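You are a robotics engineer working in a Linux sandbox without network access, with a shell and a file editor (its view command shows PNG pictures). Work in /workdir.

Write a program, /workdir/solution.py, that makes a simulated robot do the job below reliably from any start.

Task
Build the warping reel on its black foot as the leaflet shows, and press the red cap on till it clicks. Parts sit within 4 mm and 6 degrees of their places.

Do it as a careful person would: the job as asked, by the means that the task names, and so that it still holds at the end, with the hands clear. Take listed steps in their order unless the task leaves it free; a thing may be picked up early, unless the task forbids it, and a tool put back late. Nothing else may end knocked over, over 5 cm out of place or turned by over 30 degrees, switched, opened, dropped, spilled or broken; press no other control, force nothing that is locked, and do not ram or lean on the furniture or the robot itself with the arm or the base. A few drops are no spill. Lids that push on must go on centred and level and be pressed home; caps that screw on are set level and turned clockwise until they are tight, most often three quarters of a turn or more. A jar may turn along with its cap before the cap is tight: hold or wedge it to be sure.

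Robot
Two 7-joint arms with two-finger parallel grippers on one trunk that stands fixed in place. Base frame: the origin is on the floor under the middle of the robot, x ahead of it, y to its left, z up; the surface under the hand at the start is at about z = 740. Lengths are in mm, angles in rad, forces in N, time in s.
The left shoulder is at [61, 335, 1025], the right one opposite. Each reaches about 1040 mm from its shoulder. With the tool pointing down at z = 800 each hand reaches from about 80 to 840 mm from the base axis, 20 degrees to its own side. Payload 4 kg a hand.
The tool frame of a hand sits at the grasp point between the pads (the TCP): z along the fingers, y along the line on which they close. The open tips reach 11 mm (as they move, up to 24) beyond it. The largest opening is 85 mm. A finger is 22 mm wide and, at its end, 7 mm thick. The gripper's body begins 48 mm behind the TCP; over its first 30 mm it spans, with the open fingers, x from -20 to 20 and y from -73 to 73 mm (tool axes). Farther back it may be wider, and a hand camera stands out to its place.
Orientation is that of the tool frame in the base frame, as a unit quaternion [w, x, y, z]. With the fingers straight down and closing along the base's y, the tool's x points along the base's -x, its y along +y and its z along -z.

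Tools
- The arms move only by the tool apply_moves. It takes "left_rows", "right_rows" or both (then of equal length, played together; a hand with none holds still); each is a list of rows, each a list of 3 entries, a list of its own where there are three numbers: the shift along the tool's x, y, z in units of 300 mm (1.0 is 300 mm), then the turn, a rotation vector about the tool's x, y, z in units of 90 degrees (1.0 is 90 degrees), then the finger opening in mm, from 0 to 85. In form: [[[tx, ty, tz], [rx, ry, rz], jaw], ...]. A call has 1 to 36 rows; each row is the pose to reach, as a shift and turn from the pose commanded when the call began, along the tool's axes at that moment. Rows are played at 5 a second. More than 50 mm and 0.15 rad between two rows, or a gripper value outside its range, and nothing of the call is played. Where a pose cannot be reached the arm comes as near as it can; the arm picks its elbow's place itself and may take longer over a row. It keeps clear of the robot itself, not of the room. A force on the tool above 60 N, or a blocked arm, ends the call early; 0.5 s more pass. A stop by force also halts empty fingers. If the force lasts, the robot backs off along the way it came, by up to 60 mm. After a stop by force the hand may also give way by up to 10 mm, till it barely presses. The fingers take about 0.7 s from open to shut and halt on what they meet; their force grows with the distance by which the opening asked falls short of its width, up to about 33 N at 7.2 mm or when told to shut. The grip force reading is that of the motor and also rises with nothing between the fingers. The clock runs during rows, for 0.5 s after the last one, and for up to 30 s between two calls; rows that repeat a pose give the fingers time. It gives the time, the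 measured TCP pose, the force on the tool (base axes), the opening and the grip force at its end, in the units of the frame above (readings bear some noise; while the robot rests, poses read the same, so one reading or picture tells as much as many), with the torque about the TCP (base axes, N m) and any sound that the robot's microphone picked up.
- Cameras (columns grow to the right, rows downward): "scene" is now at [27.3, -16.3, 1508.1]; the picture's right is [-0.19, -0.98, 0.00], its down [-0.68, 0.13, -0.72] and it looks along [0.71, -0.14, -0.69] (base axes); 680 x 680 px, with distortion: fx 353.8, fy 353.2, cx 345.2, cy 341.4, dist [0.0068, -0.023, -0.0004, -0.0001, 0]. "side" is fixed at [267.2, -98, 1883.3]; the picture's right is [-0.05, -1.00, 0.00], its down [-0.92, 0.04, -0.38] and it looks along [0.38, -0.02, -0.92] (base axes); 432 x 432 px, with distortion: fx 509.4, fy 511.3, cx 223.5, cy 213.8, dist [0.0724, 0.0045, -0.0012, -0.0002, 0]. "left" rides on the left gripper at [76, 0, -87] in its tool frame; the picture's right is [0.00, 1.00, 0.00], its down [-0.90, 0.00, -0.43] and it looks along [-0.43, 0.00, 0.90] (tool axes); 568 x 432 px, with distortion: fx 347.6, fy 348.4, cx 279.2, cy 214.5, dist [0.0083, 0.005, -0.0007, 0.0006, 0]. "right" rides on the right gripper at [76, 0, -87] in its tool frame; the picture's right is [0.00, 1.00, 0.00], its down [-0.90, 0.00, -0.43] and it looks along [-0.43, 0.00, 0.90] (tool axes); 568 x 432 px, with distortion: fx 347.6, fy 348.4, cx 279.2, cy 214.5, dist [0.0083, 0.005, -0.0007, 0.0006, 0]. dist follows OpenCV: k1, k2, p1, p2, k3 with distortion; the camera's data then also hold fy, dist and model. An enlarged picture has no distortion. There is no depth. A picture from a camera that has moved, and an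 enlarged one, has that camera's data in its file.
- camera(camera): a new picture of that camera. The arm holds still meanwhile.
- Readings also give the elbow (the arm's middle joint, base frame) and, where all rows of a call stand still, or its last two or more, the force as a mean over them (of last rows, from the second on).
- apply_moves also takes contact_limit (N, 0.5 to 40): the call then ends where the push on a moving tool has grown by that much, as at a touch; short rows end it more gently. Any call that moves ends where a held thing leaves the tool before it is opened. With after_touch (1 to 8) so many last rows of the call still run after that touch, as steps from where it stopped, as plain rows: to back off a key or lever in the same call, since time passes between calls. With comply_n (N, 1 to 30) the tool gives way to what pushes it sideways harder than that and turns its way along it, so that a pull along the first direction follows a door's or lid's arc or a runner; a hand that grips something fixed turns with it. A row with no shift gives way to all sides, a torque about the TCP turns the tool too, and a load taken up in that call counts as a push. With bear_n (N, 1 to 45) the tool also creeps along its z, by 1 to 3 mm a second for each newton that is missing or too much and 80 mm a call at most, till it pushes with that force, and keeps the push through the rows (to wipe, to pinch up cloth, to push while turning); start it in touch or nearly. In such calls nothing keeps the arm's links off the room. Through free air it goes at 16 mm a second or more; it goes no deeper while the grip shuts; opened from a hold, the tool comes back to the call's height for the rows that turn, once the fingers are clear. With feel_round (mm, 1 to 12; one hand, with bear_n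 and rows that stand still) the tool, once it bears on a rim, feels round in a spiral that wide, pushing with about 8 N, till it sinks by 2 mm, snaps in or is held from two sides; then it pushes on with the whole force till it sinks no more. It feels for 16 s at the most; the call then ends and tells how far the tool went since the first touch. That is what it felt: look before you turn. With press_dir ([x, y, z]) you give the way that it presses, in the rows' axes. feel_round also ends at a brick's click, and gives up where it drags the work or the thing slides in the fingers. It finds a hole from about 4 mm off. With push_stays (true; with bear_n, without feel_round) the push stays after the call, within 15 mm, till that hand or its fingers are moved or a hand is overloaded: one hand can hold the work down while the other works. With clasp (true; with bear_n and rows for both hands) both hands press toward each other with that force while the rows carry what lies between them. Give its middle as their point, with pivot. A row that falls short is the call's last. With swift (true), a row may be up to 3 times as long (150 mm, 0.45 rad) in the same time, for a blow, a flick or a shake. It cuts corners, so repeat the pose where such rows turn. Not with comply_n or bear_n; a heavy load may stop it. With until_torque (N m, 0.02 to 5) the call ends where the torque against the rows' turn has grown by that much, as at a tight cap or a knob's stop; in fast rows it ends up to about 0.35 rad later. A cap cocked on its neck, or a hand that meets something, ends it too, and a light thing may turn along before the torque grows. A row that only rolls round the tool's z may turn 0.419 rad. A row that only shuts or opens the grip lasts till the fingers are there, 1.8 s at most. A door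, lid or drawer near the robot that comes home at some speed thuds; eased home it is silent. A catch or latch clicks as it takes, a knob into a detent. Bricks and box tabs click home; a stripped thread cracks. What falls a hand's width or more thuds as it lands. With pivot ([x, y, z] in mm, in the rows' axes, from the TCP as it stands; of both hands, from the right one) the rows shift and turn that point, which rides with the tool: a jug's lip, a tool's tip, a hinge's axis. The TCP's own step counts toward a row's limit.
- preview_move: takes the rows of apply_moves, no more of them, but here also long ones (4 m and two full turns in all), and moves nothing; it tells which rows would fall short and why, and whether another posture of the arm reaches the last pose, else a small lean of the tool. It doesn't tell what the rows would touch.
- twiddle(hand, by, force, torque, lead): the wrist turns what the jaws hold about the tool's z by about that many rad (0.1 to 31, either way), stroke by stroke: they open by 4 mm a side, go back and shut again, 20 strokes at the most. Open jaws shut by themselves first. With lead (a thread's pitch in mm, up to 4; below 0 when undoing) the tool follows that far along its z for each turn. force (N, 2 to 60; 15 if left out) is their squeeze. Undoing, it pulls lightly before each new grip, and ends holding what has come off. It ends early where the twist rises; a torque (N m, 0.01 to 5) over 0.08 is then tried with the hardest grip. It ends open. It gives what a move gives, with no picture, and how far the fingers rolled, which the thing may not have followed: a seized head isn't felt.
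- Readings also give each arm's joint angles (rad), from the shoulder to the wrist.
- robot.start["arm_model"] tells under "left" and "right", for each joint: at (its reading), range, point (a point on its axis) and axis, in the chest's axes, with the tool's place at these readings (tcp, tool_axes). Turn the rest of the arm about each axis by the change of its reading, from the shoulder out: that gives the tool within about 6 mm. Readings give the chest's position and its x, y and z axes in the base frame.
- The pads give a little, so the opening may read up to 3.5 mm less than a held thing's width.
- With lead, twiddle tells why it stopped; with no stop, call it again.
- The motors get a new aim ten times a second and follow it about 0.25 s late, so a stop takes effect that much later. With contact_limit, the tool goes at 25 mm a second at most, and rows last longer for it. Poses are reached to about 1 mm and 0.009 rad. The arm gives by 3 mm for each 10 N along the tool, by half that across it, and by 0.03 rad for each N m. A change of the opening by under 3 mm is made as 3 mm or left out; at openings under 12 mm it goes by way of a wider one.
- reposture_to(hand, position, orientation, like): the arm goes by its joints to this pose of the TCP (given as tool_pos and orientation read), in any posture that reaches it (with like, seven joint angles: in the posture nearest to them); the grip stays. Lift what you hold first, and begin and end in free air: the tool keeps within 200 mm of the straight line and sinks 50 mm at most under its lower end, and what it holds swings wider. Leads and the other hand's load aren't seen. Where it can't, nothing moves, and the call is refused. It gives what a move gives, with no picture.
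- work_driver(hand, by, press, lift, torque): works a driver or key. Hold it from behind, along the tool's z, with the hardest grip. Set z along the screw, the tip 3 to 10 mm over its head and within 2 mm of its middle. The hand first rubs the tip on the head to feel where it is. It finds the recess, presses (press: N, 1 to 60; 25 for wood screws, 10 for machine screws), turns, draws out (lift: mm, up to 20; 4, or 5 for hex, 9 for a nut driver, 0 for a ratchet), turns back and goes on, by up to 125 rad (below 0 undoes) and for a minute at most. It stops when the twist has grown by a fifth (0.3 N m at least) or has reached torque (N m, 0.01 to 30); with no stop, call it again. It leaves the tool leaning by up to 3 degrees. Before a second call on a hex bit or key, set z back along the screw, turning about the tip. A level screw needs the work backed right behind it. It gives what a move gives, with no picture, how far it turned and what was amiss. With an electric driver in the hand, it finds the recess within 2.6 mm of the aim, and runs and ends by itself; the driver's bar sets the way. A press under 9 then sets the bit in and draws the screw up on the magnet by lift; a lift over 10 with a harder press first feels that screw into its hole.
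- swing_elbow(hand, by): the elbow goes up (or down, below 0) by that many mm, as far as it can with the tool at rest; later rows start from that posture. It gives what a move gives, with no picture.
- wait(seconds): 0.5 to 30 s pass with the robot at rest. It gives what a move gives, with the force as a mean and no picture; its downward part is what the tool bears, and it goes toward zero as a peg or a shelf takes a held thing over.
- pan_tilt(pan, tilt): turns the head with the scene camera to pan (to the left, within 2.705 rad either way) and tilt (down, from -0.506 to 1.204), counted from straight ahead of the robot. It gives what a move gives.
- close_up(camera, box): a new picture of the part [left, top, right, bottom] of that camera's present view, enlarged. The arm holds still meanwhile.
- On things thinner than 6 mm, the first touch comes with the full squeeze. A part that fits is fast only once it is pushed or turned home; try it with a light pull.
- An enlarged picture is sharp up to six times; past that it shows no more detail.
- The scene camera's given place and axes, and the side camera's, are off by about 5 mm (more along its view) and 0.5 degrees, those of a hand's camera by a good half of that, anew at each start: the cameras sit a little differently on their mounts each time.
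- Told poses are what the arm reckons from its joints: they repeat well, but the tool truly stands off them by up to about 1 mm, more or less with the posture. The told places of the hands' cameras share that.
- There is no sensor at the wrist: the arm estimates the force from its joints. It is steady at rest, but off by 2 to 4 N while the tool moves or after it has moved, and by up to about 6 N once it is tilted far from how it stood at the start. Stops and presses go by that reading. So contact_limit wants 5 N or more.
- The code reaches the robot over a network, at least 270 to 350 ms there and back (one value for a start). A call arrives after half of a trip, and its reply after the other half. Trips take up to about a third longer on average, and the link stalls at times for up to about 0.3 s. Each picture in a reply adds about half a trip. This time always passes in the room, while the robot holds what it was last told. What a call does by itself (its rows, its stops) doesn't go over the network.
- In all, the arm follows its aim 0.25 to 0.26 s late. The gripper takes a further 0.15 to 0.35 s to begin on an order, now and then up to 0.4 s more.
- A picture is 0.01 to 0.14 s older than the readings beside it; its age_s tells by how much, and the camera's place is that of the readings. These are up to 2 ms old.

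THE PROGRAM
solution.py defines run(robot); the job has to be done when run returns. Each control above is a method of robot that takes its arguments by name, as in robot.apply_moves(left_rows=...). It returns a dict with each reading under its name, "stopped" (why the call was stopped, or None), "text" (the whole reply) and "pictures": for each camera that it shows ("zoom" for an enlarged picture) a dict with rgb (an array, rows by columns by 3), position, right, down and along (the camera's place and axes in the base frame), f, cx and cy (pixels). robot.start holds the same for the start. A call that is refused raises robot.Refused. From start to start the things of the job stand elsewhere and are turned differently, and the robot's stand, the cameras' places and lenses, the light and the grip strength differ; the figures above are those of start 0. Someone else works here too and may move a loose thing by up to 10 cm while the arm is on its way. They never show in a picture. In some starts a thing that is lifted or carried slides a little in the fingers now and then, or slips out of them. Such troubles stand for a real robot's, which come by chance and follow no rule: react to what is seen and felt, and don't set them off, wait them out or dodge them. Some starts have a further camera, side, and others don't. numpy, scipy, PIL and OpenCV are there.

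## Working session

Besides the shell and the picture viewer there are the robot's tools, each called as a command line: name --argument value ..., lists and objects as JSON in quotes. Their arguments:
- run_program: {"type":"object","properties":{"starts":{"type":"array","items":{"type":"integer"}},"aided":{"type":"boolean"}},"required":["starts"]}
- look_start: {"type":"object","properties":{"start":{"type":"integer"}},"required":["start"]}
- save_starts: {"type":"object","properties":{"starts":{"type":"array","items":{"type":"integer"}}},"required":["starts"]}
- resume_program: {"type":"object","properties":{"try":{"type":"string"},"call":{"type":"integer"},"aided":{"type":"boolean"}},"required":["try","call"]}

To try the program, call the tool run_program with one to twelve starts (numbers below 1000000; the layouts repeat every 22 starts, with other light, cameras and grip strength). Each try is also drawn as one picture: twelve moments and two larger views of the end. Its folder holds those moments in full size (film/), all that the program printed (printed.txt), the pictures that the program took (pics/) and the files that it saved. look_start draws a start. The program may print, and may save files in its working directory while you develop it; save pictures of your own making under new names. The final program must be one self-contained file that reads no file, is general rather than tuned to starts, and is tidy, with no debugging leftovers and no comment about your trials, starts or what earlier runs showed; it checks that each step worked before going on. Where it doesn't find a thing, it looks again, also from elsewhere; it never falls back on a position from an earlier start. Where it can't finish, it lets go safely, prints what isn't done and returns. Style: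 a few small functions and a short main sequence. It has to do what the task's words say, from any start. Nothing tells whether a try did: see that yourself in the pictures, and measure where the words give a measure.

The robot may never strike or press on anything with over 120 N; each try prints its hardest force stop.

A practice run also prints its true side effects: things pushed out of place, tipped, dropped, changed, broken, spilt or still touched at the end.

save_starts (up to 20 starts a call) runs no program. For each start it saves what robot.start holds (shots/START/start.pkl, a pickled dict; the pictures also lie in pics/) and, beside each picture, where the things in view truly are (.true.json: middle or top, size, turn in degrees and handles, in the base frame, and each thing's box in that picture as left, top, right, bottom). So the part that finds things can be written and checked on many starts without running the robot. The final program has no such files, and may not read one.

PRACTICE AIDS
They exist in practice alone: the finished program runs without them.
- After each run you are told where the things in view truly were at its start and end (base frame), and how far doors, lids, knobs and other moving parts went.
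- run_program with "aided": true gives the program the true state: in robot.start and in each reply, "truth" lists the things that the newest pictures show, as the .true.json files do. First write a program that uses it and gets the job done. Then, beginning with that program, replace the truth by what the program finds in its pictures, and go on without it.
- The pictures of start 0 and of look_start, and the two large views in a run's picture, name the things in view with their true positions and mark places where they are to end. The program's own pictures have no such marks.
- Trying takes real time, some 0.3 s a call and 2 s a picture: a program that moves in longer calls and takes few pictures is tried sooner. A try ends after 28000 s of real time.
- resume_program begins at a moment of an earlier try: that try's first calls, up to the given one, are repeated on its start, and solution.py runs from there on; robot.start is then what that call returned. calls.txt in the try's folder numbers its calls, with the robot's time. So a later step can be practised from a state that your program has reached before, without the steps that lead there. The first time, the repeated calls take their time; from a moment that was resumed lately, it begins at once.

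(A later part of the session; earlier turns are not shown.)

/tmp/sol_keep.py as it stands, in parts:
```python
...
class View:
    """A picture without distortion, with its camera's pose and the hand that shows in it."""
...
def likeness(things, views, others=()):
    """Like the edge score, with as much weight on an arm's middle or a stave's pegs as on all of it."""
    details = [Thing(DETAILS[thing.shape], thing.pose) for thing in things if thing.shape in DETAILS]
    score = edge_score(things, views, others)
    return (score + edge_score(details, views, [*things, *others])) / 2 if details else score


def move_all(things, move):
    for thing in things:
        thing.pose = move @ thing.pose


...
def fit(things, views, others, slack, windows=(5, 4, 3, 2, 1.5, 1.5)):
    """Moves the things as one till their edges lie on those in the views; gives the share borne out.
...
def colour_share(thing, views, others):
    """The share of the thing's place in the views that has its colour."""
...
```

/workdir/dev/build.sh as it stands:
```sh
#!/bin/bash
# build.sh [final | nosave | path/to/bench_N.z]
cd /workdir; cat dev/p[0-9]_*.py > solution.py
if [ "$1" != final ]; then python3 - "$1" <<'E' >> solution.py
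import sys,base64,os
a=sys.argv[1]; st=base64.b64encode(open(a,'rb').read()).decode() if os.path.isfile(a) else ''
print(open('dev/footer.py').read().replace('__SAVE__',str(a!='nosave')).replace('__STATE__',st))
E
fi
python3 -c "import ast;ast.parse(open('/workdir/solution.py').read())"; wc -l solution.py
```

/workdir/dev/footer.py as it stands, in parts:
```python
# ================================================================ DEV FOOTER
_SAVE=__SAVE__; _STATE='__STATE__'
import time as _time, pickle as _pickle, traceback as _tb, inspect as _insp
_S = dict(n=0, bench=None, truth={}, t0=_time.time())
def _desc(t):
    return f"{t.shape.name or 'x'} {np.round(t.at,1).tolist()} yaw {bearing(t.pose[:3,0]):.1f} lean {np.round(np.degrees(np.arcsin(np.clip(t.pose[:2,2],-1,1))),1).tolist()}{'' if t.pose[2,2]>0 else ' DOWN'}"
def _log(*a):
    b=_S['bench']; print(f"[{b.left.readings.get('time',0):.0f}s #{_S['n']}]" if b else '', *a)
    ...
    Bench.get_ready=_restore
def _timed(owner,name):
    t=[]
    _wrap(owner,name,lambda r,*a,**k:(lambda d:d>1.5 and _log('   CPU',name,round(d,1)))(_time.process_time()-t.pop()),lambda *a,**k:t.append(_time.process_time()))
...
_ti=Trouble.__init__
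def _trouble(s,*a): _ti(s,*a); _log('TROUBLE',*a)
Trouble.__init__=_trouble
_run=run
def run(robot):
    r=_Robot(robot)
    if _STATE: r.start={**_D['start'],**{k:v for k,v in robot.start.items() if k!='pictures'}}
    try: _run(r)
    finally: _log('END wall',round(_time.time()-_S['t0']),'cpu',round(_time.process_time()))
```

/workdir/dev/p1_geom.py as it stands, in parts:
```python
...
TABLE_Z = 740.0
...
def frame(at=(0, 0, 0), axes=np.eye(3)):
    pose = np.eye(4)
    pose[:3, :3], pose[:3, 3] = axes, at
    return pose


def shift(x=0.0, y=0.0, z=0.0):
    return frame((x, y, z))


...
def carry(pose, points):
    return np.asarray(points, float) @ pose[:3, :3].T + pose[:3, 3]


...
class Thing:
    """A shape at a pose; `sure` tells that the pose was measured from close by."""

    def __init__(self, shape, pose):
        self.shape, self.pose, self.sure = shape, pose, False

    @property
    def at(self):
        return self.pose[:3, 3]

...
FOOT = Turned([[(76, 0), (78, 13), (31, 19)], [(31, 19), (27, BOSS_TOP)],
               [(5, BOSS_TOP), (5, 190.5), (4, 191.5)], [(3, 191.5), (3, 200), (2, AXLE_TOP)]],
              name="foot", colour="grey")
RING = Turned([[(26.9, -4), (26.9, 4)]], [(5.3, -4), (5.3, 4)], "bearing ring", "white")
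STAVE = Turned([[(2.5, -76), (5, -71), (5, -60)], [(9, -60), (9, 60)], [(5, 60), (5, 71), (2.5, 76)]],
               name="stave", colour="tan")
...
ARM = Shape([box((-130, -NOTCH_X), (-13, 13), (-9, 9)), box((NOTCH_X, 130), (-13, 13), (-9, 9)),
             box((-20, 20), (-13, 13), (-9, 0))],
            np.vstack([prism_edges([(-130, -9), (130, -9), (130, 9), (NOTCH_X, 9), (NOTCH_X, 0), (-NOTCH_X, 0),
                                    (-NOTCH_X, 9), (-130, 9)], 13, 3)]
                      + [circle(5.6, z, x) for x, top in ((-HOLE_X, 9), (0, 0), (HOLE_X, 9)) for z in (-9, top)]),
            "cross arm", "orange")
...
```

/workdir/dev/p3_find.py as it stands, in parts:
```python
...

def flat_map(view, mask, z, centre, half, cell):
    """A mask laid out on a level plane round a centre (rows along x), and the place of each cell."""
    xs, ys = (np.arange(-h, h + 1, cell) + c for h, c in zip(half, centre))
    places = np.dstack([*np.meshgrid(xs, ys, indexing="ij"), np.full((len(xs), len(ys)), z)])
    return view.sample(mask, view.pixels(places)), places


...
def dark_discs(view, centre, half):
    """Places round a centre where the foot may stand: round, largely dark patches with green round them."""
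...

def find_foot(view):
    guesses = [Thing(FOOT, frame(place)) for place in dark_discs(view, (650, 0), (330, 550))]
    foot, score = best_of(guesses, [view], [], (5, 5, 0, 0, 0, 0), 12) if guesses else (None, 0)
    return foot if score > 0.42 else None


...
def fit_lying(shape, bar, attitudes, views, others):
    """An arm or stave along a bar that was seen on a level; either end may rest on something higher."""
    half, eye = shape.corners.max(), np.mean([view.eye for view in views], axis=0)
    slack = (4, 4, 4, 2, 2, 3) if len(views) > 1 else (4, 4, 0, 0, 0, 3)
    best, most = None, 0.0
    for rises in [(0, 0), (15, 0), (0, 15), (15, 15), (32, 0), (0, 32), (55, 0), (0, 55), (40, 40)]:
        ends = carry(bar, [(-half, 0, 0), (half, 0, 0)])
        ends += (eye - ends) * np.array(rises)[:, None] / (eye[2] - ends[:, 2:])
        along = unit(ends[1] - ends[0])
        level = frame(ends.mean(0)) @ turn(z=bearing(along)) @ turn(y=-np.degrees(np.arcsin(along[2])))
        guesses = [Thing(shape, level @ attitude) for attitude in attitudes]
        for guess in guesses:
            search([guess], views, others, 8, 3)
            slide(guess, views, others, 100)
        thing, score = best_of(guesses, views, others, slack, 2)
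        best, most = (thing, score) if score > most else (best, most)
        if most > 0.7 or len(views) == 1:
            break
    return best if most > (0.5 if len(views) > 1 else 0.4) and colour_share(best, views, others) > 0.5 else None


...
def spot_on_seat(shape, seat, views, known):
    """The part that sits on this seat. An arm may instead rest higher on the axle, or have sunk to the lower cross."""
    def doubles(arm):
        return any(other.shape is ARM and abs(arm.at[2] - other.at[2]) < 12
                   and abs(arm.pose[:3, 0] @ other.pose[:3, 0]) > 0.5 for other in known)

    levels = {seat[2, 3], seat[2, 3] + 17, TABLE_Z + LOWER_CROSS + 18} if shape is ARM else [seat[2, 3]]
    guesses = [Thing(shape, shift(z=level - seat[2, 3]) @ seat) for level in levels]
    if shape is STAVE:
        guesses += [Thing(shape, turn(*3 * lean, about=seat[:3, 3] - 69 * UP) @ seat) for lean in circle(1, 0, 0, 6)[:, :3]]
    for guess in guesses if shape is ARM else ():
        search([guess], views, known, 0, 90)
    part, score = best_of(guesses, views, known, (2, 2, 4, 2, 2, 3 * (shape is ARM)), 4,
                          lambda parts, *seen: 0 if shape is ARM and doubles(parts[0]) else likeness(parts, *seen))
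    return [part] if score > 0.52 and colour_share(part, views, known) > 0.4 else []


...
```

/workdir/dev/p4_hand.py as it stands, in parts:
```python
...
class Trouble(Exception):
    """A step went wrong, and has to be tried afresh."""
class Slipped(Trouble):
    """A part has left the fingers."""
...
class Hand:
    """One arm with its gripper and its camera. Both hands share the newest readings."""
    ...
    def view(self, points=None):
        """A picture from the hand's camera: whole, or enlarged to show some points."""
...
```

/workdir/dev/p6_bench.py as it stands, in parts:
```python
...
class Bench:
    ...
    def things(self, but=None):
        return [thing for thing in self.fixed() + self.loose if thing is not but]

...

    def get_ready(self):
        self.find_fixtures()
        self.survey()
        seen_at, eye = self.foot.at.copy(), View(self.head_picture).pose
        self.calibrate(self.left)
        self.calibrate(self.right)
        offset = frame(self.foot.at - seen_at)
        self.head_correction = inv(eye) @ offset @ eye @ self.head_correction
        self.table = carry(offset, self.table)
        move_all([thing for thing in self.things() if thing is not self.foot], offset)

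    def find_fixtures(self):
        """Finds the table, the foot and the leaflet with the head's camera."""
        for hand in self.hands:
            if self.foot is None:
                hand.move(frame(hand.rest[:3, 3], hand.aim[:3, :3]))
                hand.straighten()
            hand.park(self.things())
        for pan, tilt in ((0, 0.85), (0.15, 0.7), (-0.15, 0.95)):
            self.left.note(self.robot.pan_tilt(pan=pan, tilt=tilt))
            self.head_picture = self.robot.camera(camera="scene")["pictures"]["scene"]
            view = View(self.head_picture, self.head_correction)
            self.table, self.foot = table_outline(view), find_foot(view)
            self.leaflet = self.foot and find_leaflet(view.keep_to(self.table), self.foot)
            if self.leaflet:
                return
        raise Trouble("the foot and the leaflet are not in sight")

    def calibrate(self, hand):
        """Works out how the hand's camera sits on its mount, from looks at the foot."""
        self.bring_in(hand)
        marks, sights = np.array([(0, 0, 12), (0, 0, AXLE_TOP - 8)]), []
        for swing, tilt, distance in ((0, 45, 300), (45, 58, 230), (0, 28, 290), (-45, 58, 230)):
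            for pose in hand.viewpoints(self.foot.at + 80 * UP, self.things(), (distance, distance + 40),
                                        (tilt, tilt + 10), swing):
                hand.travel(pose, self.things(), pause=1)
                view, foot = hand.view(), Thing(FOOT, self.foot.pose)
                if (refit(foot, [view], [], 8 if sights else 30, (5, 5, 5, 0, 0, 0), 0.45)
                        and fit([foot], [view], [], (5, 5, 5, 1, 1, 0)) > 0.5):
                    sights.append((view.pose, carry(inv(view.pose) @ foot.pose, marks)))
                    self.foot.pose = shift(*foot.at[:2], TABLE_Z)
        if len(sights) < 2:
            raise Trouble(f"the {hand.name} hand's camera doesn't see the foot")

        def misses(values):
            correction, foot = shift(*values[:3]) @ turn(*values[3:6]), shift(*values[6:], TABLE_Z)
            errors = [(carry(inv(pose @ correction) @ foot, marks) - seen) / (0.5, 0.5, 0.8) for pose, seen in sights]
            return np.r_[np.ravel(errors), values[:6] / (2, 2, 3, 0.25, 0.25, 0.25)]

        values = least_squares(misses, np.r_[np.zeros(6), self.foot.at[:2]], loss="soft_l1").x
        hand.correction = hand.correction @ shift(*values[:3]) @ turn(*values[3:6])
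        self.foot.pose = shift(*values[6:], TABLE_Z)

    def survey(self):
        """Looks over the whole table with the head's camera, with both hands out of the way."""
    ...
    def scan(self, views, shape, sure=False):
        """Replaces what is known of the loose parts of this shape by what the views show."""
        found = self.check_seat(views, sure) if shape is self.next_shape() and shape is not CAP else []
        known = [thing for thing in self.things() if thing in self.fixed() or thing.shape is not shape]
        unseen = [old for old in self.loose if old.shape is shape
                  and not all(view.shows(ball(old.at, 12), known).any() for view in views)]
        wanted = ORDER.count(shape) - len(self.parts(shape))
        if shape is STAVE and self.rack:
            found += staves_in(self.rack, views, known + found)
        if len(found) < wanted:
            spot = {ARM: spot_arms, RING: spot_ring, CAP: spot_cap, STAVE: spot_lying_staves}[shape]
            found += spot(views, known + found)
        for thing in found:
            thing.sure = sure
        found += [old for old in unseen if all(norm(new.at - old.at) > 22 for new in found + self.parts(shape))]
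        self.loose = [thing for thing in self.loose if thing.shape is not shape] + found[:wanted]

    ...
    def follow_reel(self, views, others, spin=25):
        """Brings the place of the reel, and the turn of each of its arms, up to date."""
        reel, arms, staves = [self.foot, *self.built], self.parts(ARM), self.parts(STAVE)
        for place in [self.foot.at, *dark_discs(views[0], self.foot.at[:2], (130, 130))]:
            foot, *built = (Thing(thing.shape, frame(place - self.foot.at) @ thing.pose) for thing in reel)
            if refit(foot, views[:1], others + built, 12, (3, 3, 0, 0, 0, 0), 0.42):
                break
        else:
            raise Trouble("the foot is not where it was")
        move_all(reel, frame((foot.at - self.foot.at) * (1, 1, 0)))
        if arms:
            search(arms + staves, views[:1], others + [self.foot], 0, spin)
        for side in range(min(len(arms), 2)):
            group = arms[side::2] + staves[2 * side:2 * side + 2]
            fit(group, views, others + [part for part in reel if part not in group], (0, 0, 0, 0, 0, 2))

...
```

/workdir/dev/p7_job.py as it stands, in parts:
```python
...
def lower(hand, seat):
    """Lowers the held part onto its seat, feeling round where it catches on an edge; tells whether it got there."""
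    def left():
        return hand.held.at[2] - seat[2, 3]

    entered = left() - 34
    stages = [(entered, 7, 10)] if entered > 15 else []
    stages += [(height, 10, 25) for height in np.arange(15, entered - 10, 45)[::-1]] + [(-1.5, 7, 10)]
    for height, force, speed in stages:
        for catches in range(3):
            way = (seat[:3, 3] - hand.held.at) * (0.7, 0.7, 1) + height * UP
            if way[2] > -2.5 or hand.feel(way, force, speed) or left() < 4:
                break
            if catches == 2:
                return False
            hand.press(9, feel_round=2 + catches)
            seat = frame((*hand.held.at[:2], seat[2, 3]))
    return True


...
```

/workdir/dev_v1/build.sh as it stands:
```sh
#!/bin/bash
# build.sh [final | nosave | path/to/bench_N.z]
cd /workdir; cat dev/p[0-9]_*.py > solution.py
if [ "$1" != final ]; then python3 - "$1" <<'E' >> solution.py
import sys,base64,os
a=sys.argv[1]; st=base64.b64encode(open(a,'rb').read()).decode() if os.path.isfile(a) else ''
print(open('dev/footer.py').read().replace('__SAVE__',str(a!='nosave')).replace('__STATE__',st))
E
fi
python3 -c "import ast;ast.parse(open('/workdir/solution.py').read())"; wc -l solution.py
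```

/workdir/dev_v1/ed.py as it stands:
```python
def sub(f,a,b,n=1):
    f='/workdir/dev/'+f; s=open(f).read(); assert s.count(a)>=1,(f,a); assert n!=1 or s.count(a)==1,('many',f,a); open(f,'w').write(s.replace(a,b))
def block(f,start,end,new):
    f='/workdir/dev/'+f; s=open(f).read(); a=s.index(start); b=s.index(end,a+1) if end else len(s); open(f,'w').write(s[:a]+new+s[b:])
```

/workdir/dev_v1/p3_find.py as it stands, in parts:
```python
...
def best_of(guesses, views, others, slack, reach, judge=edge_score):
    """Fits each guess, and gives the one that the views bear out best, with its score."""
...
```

```bash
cd /workdir; grep -v "stave \[\|rack \[\|scan 1 stave\|scan 1 cap\|  cap \[\|scan 1 bearing" runs/016_start2/printed.txt | cut -c1-175 | sed -n '1,150p'
```

```text
[27s #6] fixtures foot [660.4, -186.3, 740.0] yaw 0.0 lean [-0.0, 0.0] x [882.6, -157.6, 740.0] yaw -0.9 lean [0.0, -0.0]
[27s #7]    fit follow_reel foot [659.7, -186.3, 740.0] yaw 0.0 lean [-0.0, 0.0] True 0.67
[27s #7] scan 1 cross arm 
[27s #7]       cross arm [714.3, 31.1, 755.0] yaw -6.0 lean [-0.0, -0.0] False 0.82
[27s #7]       cross arm [725.4, 103.5, 755.0] yaw -3.9 lean [0.0, -0.0] DOWN False 0.86
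[27s #7]       cross arm [733.2, 216.0, 755.0] yaw -3.9 lean [0.0, -0.0] DOWN False 0.85
[27s #7]       cross arm [729.2, 159.7, 755.0] yaw -3.9 lean [-0.0, 0.0] False 0.79
[27s #7]    CPU scan 1.9
[27s #7]    CPU find_rack 1.6
[27s #7]    seated? bearing ring [655.4, -186.0, 766.4] yaw -0.0 lean [0.4, 0.5] 0.72 0.0
[27s #7]       bearing ring [646.6, -363.1, 751.0] yaw 0.0 lean [-0.0, 0.0] False 0.9
[41s #9]    fit calibrate foot [659.7, -186.3, 740.0] yaw 0.0 lean [-0.0, 0.0] False 0.1
[46s #11]    fit calibrate foot [659.7, -186.3, 740.0] yaw 0.0 lean [-0.0, 0.0] False 0.1
[51s #13]    fit calibrate foot [659.7, -186.3, 740.0] yaw 0.0 lean [-0.0, 0.0] False 0.07
[56s #15]    fit calibrate foot [659.7, -186.3, 740.0] yaw 0.0 lean [-0.0, 0.0] False 0.13
[56s #15] TROUBLE the left hand's camera doesn't see the foot
[56s #15] calib left [0. 0. 0.] [0. 0. 0.] foot [659.7, -186.3, 740.0] yaw 0.0 lean [-0.0, 0.0]
[58s #16] SAVED 0 built
the left hand's camera doesn't see the foot
[70s #20] fixtures foot [679.9, -128.7, 740.0] yaw -0.0 lean [0.0, 0.0] x [882.5, -157.5, 740.0] yaw -0.9 lean [0.0, -0.0]
[70s #21]    fit follow_reel foot [680.1, -129.5, 740.0] yaw -0.0 lean [0.0, 0.0] True 0.66
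[70s #21] scan 1 cross arm 
[70s #21]       cross arm [714.6, 31.0, 755.0] yaw -6.0 lean [-0.0, -0.0] False 0.83
[70s #21]       cross arm [725.5, 103.4, 755.0] yaw -3.9 lean [0.0, -0.0] DOWN False 0.86
[70s #21]       cross arm [733.5, 216.0, 755.0] yaw -3.8 lean [0.0, -0.0] DOWN False 0.85
[70s #21]       cross arm [729.7, 159.7, 755.0] yaw -3.9 lean [-0.0, 0.0] False 0.79
[70s #21]    CPU scan 3.3
[70s #21]    CPU find_rack 1.7
[70s #21]    seated? bearing ring [676.1, -129.4, 766.6] yaw 0.0 lean [0.1, 0.1] 0.66 0.0
[70s #21]       bearing ring [647.0, -363.2, 751.0] yaw 0.0 lean [-0.0, 0.0] False 0.9
[85s #23]    fit calibrate foot [664.3, -123.5, 745.0] yaw -0.0 lean [0.0, 0.0] True 0.71
[90s #25]    fit calibrate foot [666.9, -125.1, 742.9] yaw 0.0 lean [-0.0, 0.0] True 0.72
[96s #27]    fit calibrate foot [665.4, -124.2, 745.2] yaw -0.0 lean [0.0, 0.0] True 0.83
[101s #29]    fit calibrate foot [664.2, -119.9, 743.5] yaw 0.0 lean [0.0, 0.0] True 0.72
[101s #29] calib left [-2.77 -0.18  4.48] [-0.   -0.22  0.03] foot [668.2, -121.4, 740.0] yaw 0.0 lean [0.0, 0.0]
[116s #33]    fit calibrate foot [670.3, -118.9, 737.0] yaw 0.0 lean [0.0, -0.0] True 0.7
[124s #34]    travel right [0.07, 0.61] now 0.68 [-0.899, 1.187, -1.15, 1.773, 0.042, 0.361, 1.393]
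[124s #35]    fit calibrate foot [667.4, -116.5, 736.7] yaw 0.0 lean [0.0, -0.0] True 0.69
[130s #37]    fit calibrate foot [669.0, -118.9, 735.6] yaw -0.0 lean [0.0, -0.0] True 0.83
[135s #39]    fit calibrate foot [672.6, -122.0, 737.6] yaw 0.0 lean [-0.0, -0.0] True 0.74
[135s #39] calib right [ 1.84  2.74 -5.12] [ 0.02  0.11 -0.05] foot [667.3, -122.1, 740.0] yaw 0.0 lean [0.0, 0.0]
[137s #40] SAVED 0 built
[145s #44]    seated? bearing ring [667.3, -122.1, 770.0] yaw 0.0 lean [0.0, 0.0] 0.0 0.0
[145s #44] scan 2 bearing ring sure
[145s #44]       bearing ring [635.7, -354.6, 751.0] yaw -179.9 lean [-3.7, 0.4] True 0.86
[145s #44] TAKE bearing ring [635.7, -354.6, 751.0] yaw -179.9 lean [-3.7, 0.4] at [628.1, -349.8, 767.7] head -36 tilt 58
[150s #46]    fit take bearing ring [636.4, -354.9, 751.0] yaw -179.8 lean [-3.3, 0.2] True 0.92
[164s #54] took right 53.6 at [628.8, -350.1, 813.3] head -36 tilt 57 [0.789, 0.986, 0.632, 2.11, -0.834, -0.503, -0.321]
[170s #57] held bearing ring [617.4, -146.7, 958.2] yaw -120.3 lean [1.8, 2.9] moved [-0.6 -1.5  0.1] [-2.6  1.6 -0. ] 0.93
[170s #57]    fit follow_reel foot [667.8, -122.9, 740.0] yaw 0.0 lean [-0.0, -0.0] True 0.6
[170s #57]    fit measure_seat x [667.7, -122.7, 740.0] yaw -0.0 lean [-0.0, 0.0] True 0.6
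[170s #57] seat [ 667.7 -122.7  770. ] at [610.4, -148.4, 975.9] head 24 tilt 54 [0.456, 0.377, 0.267, 2.18, 0.571, -0.419, -0.485]
[181s #63] over: off [ -0.3  -0.4 183.9]
[197s #68] lowered: True off [0.2 0.  0.6] [-0.2, 0.5, 5.2]
[201s #71]    seated? bearing ring [667.9, -122.6, 771.0] yaw -120.0 lean [-0.2, 0.1] 0.88 1.0
[203s #72] SAVED 1 built
[213s #74]    travel right [0.05, 0.09, 1.15] now 1.63 [-1.044, 0.113, -0.478, 1.845, 0.052, 0.932, 0.017]
[224s #79]    seated? cross arm [668.2, -118.5, 782.3] yaw -60.1 lean [-0.1, 0.1] 0.25 0.0
[224s #79] scan 2 cross arm sure
[224s #79]       cross arm [700.7, 38.2, 756.0] yaw -5.4 lean [0.1, -0.3] True 0.82
[224s #79]       cross arm [710.9, 109.7, 756.5] yaw -3.3 lean [-0.1, 0.5] DOWN True 0.88
[224s #79]       cross arm [714.1, 165.7, 756.5] yaw -3.4 lean [-0.2, -1.5] True 0.82
[224s #79]       cross arm [717.8, 221.1, 756.8] yaw -3.2 lean [-0.4, 0.5] DOWN True 0.81
[224s #79]    CPU scan 14.6
[224s #79] TAKE cross arm [700.7, 38.2, 756.0] yaw -5.4 lean [0.1, -0.3] at [648.0, 43.1, 774.3] head -5 tilt 35
[242s #81]    fit take cross arm [701.0, 37.7, 756.0] yaw -5.4 lean [0.2, -0.3] True 0.86
[254s #87] took left 26.0 at [648.3, 42.4, 820.6] head -5 tilt 35 [0.798, 0.806, 0.347, 1.688, 0.3, 0.152, -0.812]
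[261s #90] held cross arm [696.4, -118.2, 965.6] yaw -79.9 lean [0.2, -0.1] moved [-0.  -0.1 -1.1] [0.1 0.4 0.4] 0.89
[261s #90]    fit follow_reel foot [667.9, -122.0, 740.0] yaw -0.0 lean [-0.0, -0.0] True 0.78
[261s #90]    fit measure_seat x [667.9, -122.1, 740.0] yaw -0.0 lean [0.0, -0.0] True 0.66
[261s #90] seat [ 667.9 -122.1  783. ] at [687.4, -65.9, 985.4] head -80 tilt 35 [0.024, 1.108, -1.178, 0.826, 0.595, 1.133, 0.702]
[272s #96] over: off [ -0.3  -1.  176.6]
[284s #101]    stopped: stopped in row 9 (left hand): the force on the tool changed by as much as was asked; the commanded pose now li
[287s #101] lowered: True off [ 0.9 -0.   3.1] [0.8, -0.6, 3.3]
[291s #104]    seated? cross arm [668.7, -122.0, 783.1] yaw -80.5 lean [0.1, 0.1] 0.8 0.99
[293s #105] SAVED 2 built
[293s #105] TAKE cross arm [710.9, 109.7, 756.5] yaw -3.3 lean [-0.1, 0.5] DOWN at [658.0, 112.6, 774.8] head -3 tilt 35
[301s #107]    fit take cross arm [711.5, 109.1, 756.3] yaw -3.3 lean [-0.2, 0.5] DOWN True 0.91
[310s #112] took left 26.0 at [658.6, 113.0, 819.3] head -3 tilt 35 [0.559, 0.759, 0.159, 1.772, 1.133, 0.138, -1.504]
[310s #113]    stopped: stopped in row 17 (left hand): the held thing left the tool; the commanded pose is now the measured one
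[316s #113] TROUBLE the cross arm slipped out of the fingers
[318s #114] SAVED 2 built
the cross arm slipped out of the fingers
[324s #116]    fit follow_reel foot [667.5, -122.1, 740.0] yaw 0.0 lean [-0.0, -0.0] True 0.65
[324s #116]    seated? cross arm [663.6, -119.4, 797.5] yaw -75.7 lean [-0.1, 0.8] DOWN 0.37 0.82
[324s #116] scan 1 cross arm 
[324s #116]       cross arm [703.4, 41.9, 755.0] yaw -0.5 lean [0.0, 0.0] DOWN False 0.89
[324s #116]       cross arm [720.7, 223.4, 755.0] yaw -3.9 lean [0.0, 0.0] DOWN False 0.85
[324s #116]       cross arm [716.9, 167.0, 755.0] yaw -3.9 lean [-0.0, 0.0] False 0.79
[324s #116]    CPU scan 3.5
[324s #116]    CPU find_rack 1.6
[338s #120]    seated? cross arm [669.3, -122.7, 800.3] yaw -80.6 lean [1.9, -1.2] DOWN 0.55 0.94
[338s #120] scan 2 cross arm sure
[338s #120]       cross arm [669.3, -122.7, 800.3] yaw -80.6 lean [1.9, -1.2] DOWN True 0.55
[338s #120]       cross arm [702.5, 41.6, 756.2] yaw 0.2 lean [-0.1, 0.1] DOWN True 0.85
[338s #120]       cross arm [717.3, 220.8, 757.6] yaw -3.3 lean [-0.1, 1.1] DOWN True 0.81
[338s #120]    CPU scan 4.6
[338s #120] TAKE cross arm [669.3, -122.7, 800.3] yaw -80.6 lean [1.9, -1.2] DOWN at [677.4, -174.6, 819.8] head 99 tilt 34
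[356s #123]    fit take cross arm [669.2, -127.3, 800.2] yaw -81.6 lean [1.8, -1.2] DOWN True 0.58
[375s #134] TROUBLE the fingers missed the cross arm
[375s #134] took right 38.8 at [675.6, -178.7, 861.5] head 99 tilt 34 [-0.251, 1.058, -0.55, 1.019, -0.122, 1.175, 1.728]
the fingers missed the cross arm
[383s #136]    fit follow_reel foot [667.4, -122.0, 740.0] yaw 0.0 lean [-0.0, -0.0] True 0.65
[383s #136]    seated? cross arm [667.2, -118.9, 799.4] yaw -74.2 lean [-0.0, -0.1] DOWN 0.42 0.64
[383s #136] scan 1 cross arm 
[383s #136]       cross arm [703.4, 41.9, 755.0] yaw -0.5 lean [0.0, 0.0] DOWN False 0.89
[383s #136]       cross arm [720.7, 223.4, 755.0] yaw -3.9 lean [0.0, -0.0] DOWN False 0.85
[383s #136]       cross arm [716.8, 167.0, 755.0] yaw -3.9 lean [-0.0, 0.0] False 0.79
[383s #136]    CPU scan 2.4
[383s #136]    CPU find_rack 1.5
[396s #140]    seated? cross arm [669.5, -123.2, 801.6] yaw -80.6 lean [3.6, 0.4] DOWN 0.54 0.94
[396s #140] scan 2 cross arm sure
[396s #140]       cross arm [669.5, -123.2, 801.6] yaw -80.6 lean [3.6, 0.4] DOWN True 0.54
[396s #140]       cross arm [702.4, 41.8, 755.9] yaw 0.2 lean [-0.1, 0.2] DOWN True 0.85
[396s #140]       cross arm [717.2, 221.1, 757.3] yaw -3.3 lean [-0.0, 1.2] DOWN True 0.82
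[396s #140]    CPU scan 5.2
[396s #140] TAKE cross arm [669.5, -123.2, 801.6] yaw -80.6 lean [3.6, 0.4] DOWN at [659.8, -71.0, 819.6] head -81 tilt 35
[417s #144]    fit take cross arm [669.5, -123.2, 801.6] yaw -80.6 lean [3.6, 0.4] DOWN False 0.41
[417s #144] TROUBLE the cross arm is not where it was
[417s #144] took right 38.8 at [658.6, -71.4, 861.4] head -81 tilt 36 [0.74, 1.22, 0.346, 0.546, 0.257, 1.614, -2.026]
the cross arm is not where it was
[424s #146]    fit follow_reel foot [667.4, -122.0, 740.0] yaw 0.0 lean [-0.0, -0.0] True 0.65
[424s #146]    seated? cross arm [667.1, -119.0, 799.1] yaw -74.4 lean [-0.1, -0.1] DOWN 0.42 0.65
[424s #146] scan 1 cross arm 
[424s #146]       cross arm [703.4, 41.9, 755.0] yaw -0.5 lean [0.0, 0.0] DOWN False 0.89
[424s #146]       cross arm [720.6, 223.4, 755.0] yaw -3.8 lean [0.0, 0.0] DOWN False 0.85
[424s #146]       cross arm [716.9, 167.0, 755.0] yaw -3.9 lean [-0.0, 0.0] False 0.79
[424s #146]    CPU scan 3.0
[424s #146]    CPU find_rack 1.7
[438s #150]    seated? cross arm [669.6, -123.8, 801.1] yaw -80.6 lean [3.8, 0.3] DOWN 0.57 0.94
[438s #150] scan 2 cross arm sure
[438s #150]       cross arm [669.6, -123.8, 801.1] yaw -80.6 lean [3.8, 0.3] DOWN True 0.57
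[438s #150]       cross arm [702.3, 41.8, 756.2] yaw 0.2 lean [-0.1, 0.2] DOWN True 0.85
[438s #150]       cross arm [717.3, 220.8, 757.7] yaw -3.3 lean [-0.2, 1.1] DOWN True 0.81
[438s #150]    CPU scan 4.7
[438s #150] TAKE cross arm [669.6, -123.8, 801.1] yaw -80.6 lean [3.8, 0.3] DOWN at [659.7, -71.6, 819.0] head -81 tilt 35
[456s #153]    fit take cross arm [669.6, -123.8, 801.1] yaw -80.6 lean [3.8, 0.3] DOWN False 0.42
[456s #153] TROUBLE the cross arm is not where it was
[456s #153] took right 38.8 at [659.1, -72.4, 861.1] head -80 tilt 35 [0.756, 1.211, 0.394, 0.574, 0.216, 1.588, -2.016]
the cross arm is not where it was
[464s #155]    fit follow_reel foot [667.4, -122.1, 740.0] yaw 0.0 lean [-0.0, 0.0] True 0.65
[464s #155]    seated? cross arm [667.3, -118.9, 799.8] yaw -74.2 lean [0.1, -0.3] DOWN 0.44 0.63
[464s #155] scan 1 cross arm 
[464s #155]       cross arm [703.4, 41.9, 755.0] yaw -0.5 lean [0.0, 0.0] DOWN False 0.89
[464s #155]       cross arm [720.6, 223.4, 755.0] yaw -3.9 lean [0.0, -0.0] DOWN False 0.85
[464s #155]       cross arm [716.8, 167.1, 755.0] yaw -3.9 lean [-0.0, 0.0] False 0.79
[464s #155]    CPU scan 3.0
[464s #155]    CPU find_rack 1.6
[477s #159]    seated? cross arm [669.5, -123.9, 801.1] yaw -80.6 lean [3.5, 0.3] DOWN 0.56 0.94
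[477s #159] scan 2 cross arm sure
```

View /workdir/runs/016_start2/film.png

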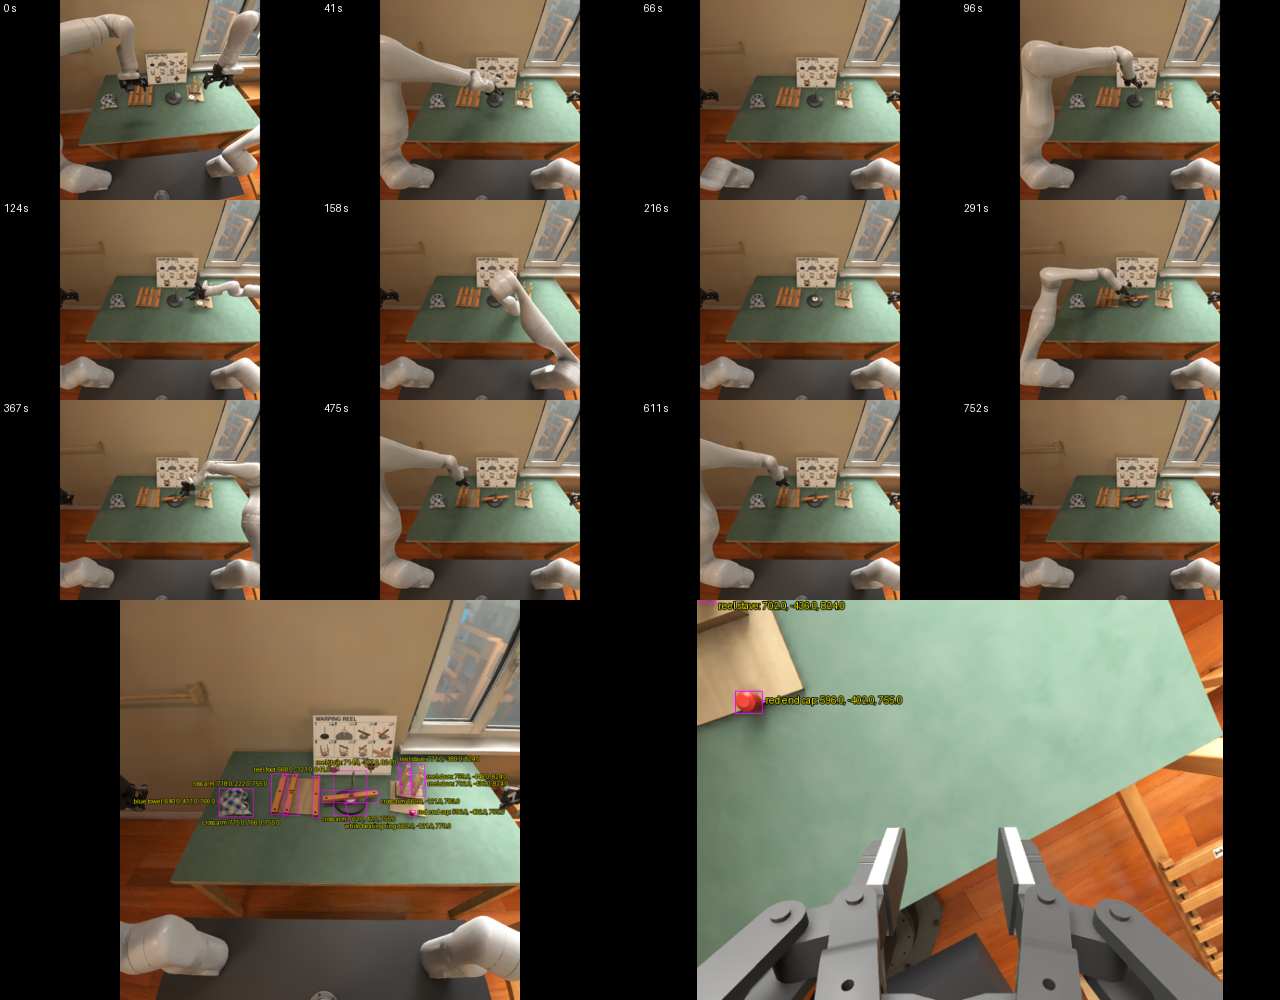

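```bash
cd /workdir/dev; python3 - <<'E'
from ed import *
block('p6_bench.py','    def get_ready(self):','    def find_fixtures','''    def get_ready(self):
        """Gets a first overview, and sets all three cameras right by the foot."""
        self.find_fixtures()
        self.survey()
        for hand in self.hands:
            self.calibrate(hand)
        measured = self.foot.at.copy()
        self.survey()
        offset, eye = frame(measured - self.foot.at), View(self.head_picture).pose
        if norm(offset[:3, 3]) > 30:
            raise Trouble("the foot is not where it was")
        self.head_correction = inv(eye) @ offset @ eye @ self.head_correction
        self.table = carry(offset, self.table)
        move_all(self.things(), offset)

''')
block('p6_bench.py','''                view, foot = hand.view(), Thing(FOOT''','''        def misses(values)''','''                view = hand.view()
                guesses = [Thing(FOOT, frame(place)) for place in foot_places(view, self.foot)]
                foot = best_of(guesses, [view], [], (5, 5, 5, 0, 0, 0), 12)[0]
                if fit([foot], [view], [], (5, 5, 5, 1, 1, 0)) > 0.5:
                    sights.append((view.pose, carry(inv(view.pose) @ foot.pose, marks)))
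                    self.foot.pose = shift(*foot.at[:2], TABLE_Z)
        if len(sights) < 2:
            raise Trouble(f"the {hand.name} hand's camera doesn't see the foot")

''')
sub('p6_bench.py','''loss="soft_l1").x
''','''loss="soft_l1").x
        if np.abs(misses(values)).max() > 7:
            raise Trouble("the foot has moved between two looks")
''')
sub('p6_bench.py','''for place in [self.foot.at, *dark_discs(views[0], self.foot.at[:2], (130, 130))]:''','''for place in foot_places(views[0], self.foot):''')
sub('p3_find.py','''def find_foot(view):''','''def foot_places(view, foot):
    """Where the foot stood, and then the places nearby that it may have been moved to."""
    return [foot.at.copy(), *dark_discs(view, foot.at[:2], (130, 130))[:4]]


def find_foot(view):''')
sub('p1_geom.py','''    """A shape at a pose; `sure` tells that the pose was measured from close by."""''','''    """A shape at a pose; `sure` tells that the pose was measured from close by, and `score` how well it showed."""''')
sub('p1_geom.py','self.shape, self.pose, self.sure = shape, pose, False','self.shape, self.pose, self.sure, self.score = shape, pose, False, 1.0')
sub('p6_bench.py','''            thing.sure = sure
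''','''            thing.sure, thing.score = sure, likeness([thing], views, known)
''')
sub('p6_bench.py','''        self.loose = [thing for thing in self.loose if thing.shape is not shape] + found[:wanted]''','''        found.sort(key=lambda thing: -thing.score)
        self.loose = [thing for thing in self.loose if thing.shape is not shape] + found[:wanted]''')
sub('p3_find.py','''    return [part] if score > 0.52 and colour_share(part, views, known) > 0.4 else []''','''    return [part] if score > LEAST_SCORE[shape] and colour_share(part, views, known) > 0.4 else []''')
sub('p3_find.py','''    return best if most > (0.5 if len(views) > 1 else 0.4) and colour_share(best, views, others) > 0.5 else None''','''    least = LEAST_SCORE[shape] - 0.1 * (len(views) == 1)
    return best if most > least and colour_share(best, views, others) > 0.5 else None''')
sub('p3_find.py','''def flat_map(''','''LEAST_SCORE = {RING: 0.52, ARM: 0.63, STAVE: 0.52}


def flat_map(''')
sub('p7_job.py','or left() < 4:','or left() < 5.5:')
s=open('footer.py').read()
s=s.replace("def _trouble(s,*a): _ti(s,*a); _log('TROUBLE',*a)","""class _Abort(Exception): pass
def _trouble(s,*a):
    _ti(s,*a); _log('TROUBLE',*a); k=len(_S['bench'].built); _S.setdefault('tr',[]).append(k)
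    if _S['tr'].count(k)>_MAXT: raise _Abort()""")
s=s.replace("    try: _run(r)\n","    try: _run(r)\n    except _Abort: pass\n")
s=s.replace("_SAVE=__SAVE__;","_MAXT=4; _DROPS=__DROPS__; _SAVE=__SAVE__;")
s=s.replace("def _timed(owner,name):","""_play=Hand.play
def _drop_play(h,poses,**k):
    b=_S['bench']; n=len(b.built)
    if h.held and _DROPS.get(n) and _insp.stack()[3].function=='travel' and _insp.stack()[4].function=='line_up':
        i=max(1,int(len(poses)*_DROPS[n].pop(0))); _play(h,poses[:i]); _log('DROP',_desc(h.held)); h.opening=round(h.width)+15
        h.held=None; _play(h,poses[i:i+2] or poses[-1:]); h.opening=0; _play(h,[h.aim]*3)
        raise Slipped('test drop')
    return _play(h,poses,**k)
Hand.play=_drop_play
def _timed(owner,name):""")
open('footer.py','w').write(s)
s=open('build.sh').read()
s=s.replace(".replace('__STATE__',st)",".replace('__STATE__',st).replace('__DROPS__',os.environ.get('DROPS','{}'))")
open('build.sh','w').write(s)
E
cd ..; cat dev/mock.py | head -95
```

```text
# kinematic dry run of the planner on saved layouts (no pictures, perception replaced by the truth)
exec(open('/workdir/dev/env.py').read())
import time,sys
class Fake:
    class Refused(Exception): pass
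    def __init__(s,start): s.start=start; s.r={k:v for k,v in start.items() if k!='pictures'}; s.t=0; s.rows=0; s.bench=None
    def setpose(s,n,p):
        x,y,z,w=Rotation.from_matrix(p[:3,:3]).as_quat(); s.r[n+'_tool_pos']=list(p[:3,3]); s.r[n+'_orientation']=[w,x,y,z]
    def apply_moves(s,**k):
        for h in s.bench.hands:
            rows=k.get(h.name+'_rows')
            if rows:
                assert len(rows)<=36
                P=[h.aim]+[h.aim@frame(np.array(r[0])*300,turn(*np.array(r[1])*90)[:3,:3]) for r in rows]
                for a,b in zip(P,P[1:]):
                    w=inv(a)@b; assert norm(w[:3,3])<=50 and norm(turn_of(w))<=8.59,(norm(w[:3,3]),norm(turn_of(w)))
                s.follow(h,P); s.setpose(h.name,P[-1]); s.t+=len(rows)/5+0.85
                j=rows[-1][2]; s.r[h.name+'_gripper_width']=j if j>0 else s.w
        s.r['text']='snap' if 'bear_n' in k else ''; s.r['stopped']=None
        return dict(s.r)
    def follow(s,h,P,q=None):
        q=np.array(h.joints if q is None else q); L=h.linkage
        for a,b in zip(P,P[1:]):
            for pose in [between(a,b,k/3) for k in (1,2,3,3)]:
                tool,points,J=L.place(q); miss=np.r_[(pose-tool)[:3,3]/300,np.radians(turn_of(pose@inv(tool)))]
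                q+=J@np.linalg.solve(J.T@J+0.001*np.eye(6),miss)
            s.least=min(s.least,L.leeway(q,[b],0)[0])
        s.r[h.name+'_joint angles']=q.round(3).tolist()
    least=9
    def reposture_to(s,hand,like,**k):
        h=getattr(s.bench,hand); s.t+=3; s.follow(h,[h.rest]*4,like); s.setpose(hand,h.rest); VERB and print('     reposture'); return dict(s.r)
    def swing_elbow(s,**k): return dict(s.r)
def layout(n):
    T={}
    for f in sorted(glob.glob(f'/workdir/shots/{n}/pics/*.true.json')):
        for t in json.load(open(f))['things']: T[t['name']+str(np.round(t['centre']))]=t
    return list(T.values())
def make(n):
    st=pickle.load(open(f'/workdir/shots/{n}/start.pkl','rb')); r=Fake(st); b=Bench(r); r.bench=b; L=layout(n)
    if not L: return None
    v=View(st['pictures']['scene']); b.overview=v; b.table=table_outline(v); foot=find_foot(v); b.leaflet=find_leaflet(v.keep_to(b.table),foot)
    for t in L:
        c=t['centre']; nm=t['name']
        if nm=='reel foot': b.foot=Thing(FOOT,shift(*c[:2],740))
        if nm=='stave rack': b.rack=Thing(RACK,shift(*c[:2],740)@turn(z=t['yaw']+90))
        sh={'cross arm':ARM,'reel stave':STAVE,'white bearing ring':RING,'red end cap':CAP}.get(nm)
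        if sh: b.loose.append(Thing(sh,frame(c)@turn(z=t['yaw'])@turn(x=t['tilt'])))
    if b.foot is None: b.foot=foot
    sv=[t for t in L if t['name']=='reel stave']
    if b.rack is None and len(sv)==4: b.rack=Thing(RACK,shift(*np.mean([t['centre'] for t in sv],0)[:2],740)@turn(z=wrapped(sv[0]['yaw']+90,90))@shift(-39))
    move_all([b.leaflet],frame(b.foot.at-foot.at))
    for h in b.hands: r.setpose(h.name,h.rest); r.reposture_to(h.name,[-0.6,0.1,0,1.9,0,0.9,0.1]); h.readings.update(r.r); h.aim=h.rest
    board=[t for t in b.loose if t.shape is ARM]; c=np.mean([t.at for t in board],0)
    b.board=Thing(Shape([box((-120,120),(-110,110),(0,6))]),shift(*c[:2],740))
    return r,b
Hand.view=lambda s,p=None:type('V',(),{'keep_to':lambda s,t:s})()
refit=lambda *a:True
measure_held=lambda *a:None
Bench.follow_reel=lambda *a:None
Bench.survey=lambda b:[h.park(b.things()) for h in b.hands]
Bench.is_bare=lambda b,t:t.clearance(b.things()+[b.board])>=30
def _scan(b,views,shape,sure=False):
    new=[Thing(t.shape,t.pose) for t in b.loose if t.shape is shape]
    for t in new: t.sure=True
    b.loose=[t for t in b.loose if t.shape is not shape]+new
Bench.scan=_scan
Bench.check_seat=lambda b,v,sure,seat:b.built.append(Thing(b.next_shape(),seat)) or []
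_take=take
def _tool(p): return f"{np.round(p[:3,3]).tolist()} head {wrapped(bearing(p[:3,1])+90):.0f} tilt {tilt_of(p):.0f}"
def take(b,h,t,tool):
    b.robot.w=width_across(t.shape,tool); VERB and print('  take',desc(t),h.name,_tool(t.pose@tool)); _take(b,h,t,tool)
_lg=let_go
def let_go(h): VERB and print('     put',desc(h.held),_tool(h.pose)); _lg(h)
VERB=True
if __name__=='__main__':
    VERB='-v' in sys.argv
    for n in [int(a) for a in sys.argv[1:] if a.isdigit()]:
        m=make(n)
        if not m: continue
        r,b=m; t0=time.process_time(); print('start',n,'foot',b.foot.at[:2],[sum(t.shape is s for t in b.loose) for s in (ARM,STAVE,RING,CAP)],b.rack is not None)
        if not b.rack: continue
        going=True
        for h in b.hands:
            b.bring_in(h)
            for swing, tilt, distance in ((0, 45, 300), (45, 58, 230), (0, 28, 290), (-45, 58, 230)):
                for pose in h.viewpoints(b.foot.at + 80 * UP, b.things(), (distance, distance + 40), (tilt, tilt + 10), swing): h.travel(pose,b.things())
        print('     calib least',round(r.least,2),round(r.t)); r.least=9
        while going and len(b.built)<10:
            t1=time.process_time(); going=persist(r,partial(add_part,b),2); VERB and print('     cpu',round(time.process_time()-t1,1),'least',round(r.least,2)); r.least=9
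        for h in b.hands: persist(r,partial(stand_back,b,h),3)
        print('   built',len(b.built),'yaw',b.parts(ARM) and round(bearing(b.parts(ARM)[0].pose[:3,0])),'robot s',round(r.t),'cpu',round(time.process_time()-t0),flush=True)
```

```bash
cd /workdir; dev/build.sh; python3 -m pyflakes solution.py 2>/dev/null | head
```

```text
1881 solution.py
```

run_program --starts '[3]' --aided true

```text
start 3: the program ran to its end; ended at 652 s after 296 calls; force stops 0; side effects: none; picture: runs/017_start3/film.png
truly, at the start (base frame, mm): reel foot middle [695.0, -2.0, 841.0], turned -66.0 degrees; cross arm middle [711.0, 151.0, 755.0], turned -4.0 degrees; cross arm middle [715.0, 206.0, 755.0], turned -4.0 degrees; cross arm middle [719.0, 262.0, 755.0], turned -4.0 degrees; cross arm middle [723.0, 318.0, 755.0], turned -4.0 degrees; reel stave middle [710.0, -280.0, 824.0], turned -90.0 degrees; reel stave middle [710.0, -340.0, 824.0], turned -90.0 degrees; reel stave middle [768.0, -280.0, 824.0], turned -90.0 degrees; reel stave middle [768.0, -340.0, 824.0], turned -90.0 degrees; white bearing ring middle [645.0, -241.0, 750.0], turned -104.0 degrees; red end cap middle [631.0, -397.0, 754.0], turned 151.0 degrees; arm board middle [717.0, 234.0, 743.0], turned -94.0 degrees; stave rack middle [700.0, -310.0, 752.0], turned -90.0 degrees; blue towel middle [640.0, 517.0, 766.0], its own corners [[584.0, 430.0, 749.0], [617.0, 485.0, 741.0], [675.0, 600.0, 741.0], [580.0, 480.0, 754.0]], 16% lying open
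truly, at the end (base frame, mm): reel foot middle [695.0, -2.0, 841.0], turned -66.0 degrees; cross arm middle [695.0, -2.0, 783.0], turned -75.0 degrees; cross arm middle [695.0, -2.0, 783.0], turned 15.0 degrees; cross arm middle [695.0, -2.0, 921.0], turned -75.0 degrees; cross arm middle [695.0, -2.0, 921.0], turned 15.0 degrees; reel stave middle [724.0, -114.0, 852.0], turned -87.0 degrees; reel stave middle [806.0, 28.0, 852.0], turned -75.0 degrees; reel stave middle [666.0, 109.0, 852.0], turned -61.0 degrees; reel stave middle [585.0, -33.0, 852.0], turned -61.0 degrees; white bearing ring middle [695.0, -2.0, 770.0], turned -104.0 degrees; red end cap middle [695.0, -2.0, 941.0], turned -88.0 degrees; blue towel middle [640.0, 517.0, 766.0], its own corners [[584.0, 430.0, 749.0], [617.0, 485.0, 741.0], [675.0, 600.0, 741.0], [580.0, 480.0, 754.0]], 16% lying open
ed pose now l
[560s #257]    stopped: stopped in row 6 (left hand): it sank and bears again, or is held from two sides; the commanded pose is now th
[560s #257]    FEEL {'stopped': 'stopped in row 6 (left hand): it sank and bears again, or is held from two sides; the commanded pose is now the measured one', 'time': 563.1, "left joints allow a turn about the tool's z of": [4.712, -2.618], 'the left tool went since the first touch': [-0.2, 0.3, -8.7], 'head pan, tilt': [0.0, 0.85], 'stopped in row 6 (left hand)': 'it sank and bears again, or is held from two sides; the commanded pose is now the measured one'} time: 563.1
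left_tool_pos: [644.6, -15.6, 940.0]
left_orientation: [-0.044, 0.945, 0.131, 0.297]
left_ft_force: [-0.8, -2.8, 1.5]
left_mean force: [-0.55, -2.38, 4.92]
left_moment: [0.24, 0.18, 0.37]
left_gripper_width: 25.8
left_grasp_force: 40.6
left_joint angles: [1.054, 0.803, 0.579, 1.276, 0.131, 0.794, -1.052]
left_elbow: [216.1, 67.9, 1313.8]
right_tool_pos: [399.9, -559.4, 1030.2]
right_or
[563s #257] lowered: True off [ 0.7  0.7 -0.4] [-0.8, -2.8, 1.5]
[566s #260]    seated? cross arm [695.6, -0.7, 921.3] yaw 15.4 lean [0.1, -0.1] DOWN 0.81 1.0
[568s #261] SAVED 9 built
[584s #267]    fit inspect rack [699.5, -309.3, 740.0] yaw 0.2 lean [0.0, 0.0] True 0.81
[584s #267] scan 2 cap sure
[584s #267]       cap [630.9, -397.0, 754.2] yaw -118.9 lean [-9.7, -42.5] True 0.8
[584s #267] TAKE cap [630.9, -397.0, 754.2] yaw -118.9 lean [-9.7, -42.5] at [628.8, -405.2, 772.0] head -104 tilt 24
[594s #269]    fit take cap [631.3, -395.8, 755.4] yaw -115.8 lean [-7.3, -43.3] True 0.74
[608s #278] took right 22.0 at [629.4, -404.4, 818.1] head -101 tilt 24 [0.03, 1.002, 0.773, 1.332, -1.063, 1.377, -0.808]
[621s #282] held cap [676.4, -9.3, 967.5] yaw 15.3 lean [-0.8, -1.2] moved [1.7 0.1 1.3] [ 1.3 -0.2  0. ] 0.72
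[621s #282]    fit follow_reel foot [695.1, -2.8, 740.0] yaw -0.0 lean [0.0, -0.0] True 0.84
[621s #282]    fit measure_seat x [694.9, -3.0, 740.0] yaw 0.0 lean [-0.0, -0.0] True 0.88
[621s #282] seat [694.9  -3.  941. ] at [668.6, -12.3, 984.2] head 26 tilt 20 [0.778, 0.75, 0.625, 1.11, -0.506, 1.056, 0.265]
[630s #288] over: off [ 0.5 -0.2 18.7]
[630s #289]    stopped: stopped in row 11 (right hand): the force on the tool changed by as much as was asked; the commanded pose now 
[633s #289] lowered: True off [0.3 0.1 2.6] [0.3, -1.7, 1.4]
[633s #290]    SOUND 'heard' snap ['heard: snap']
[642s #294] SAVED 10 built
[652s #296] END wall 910 cpu 48
```

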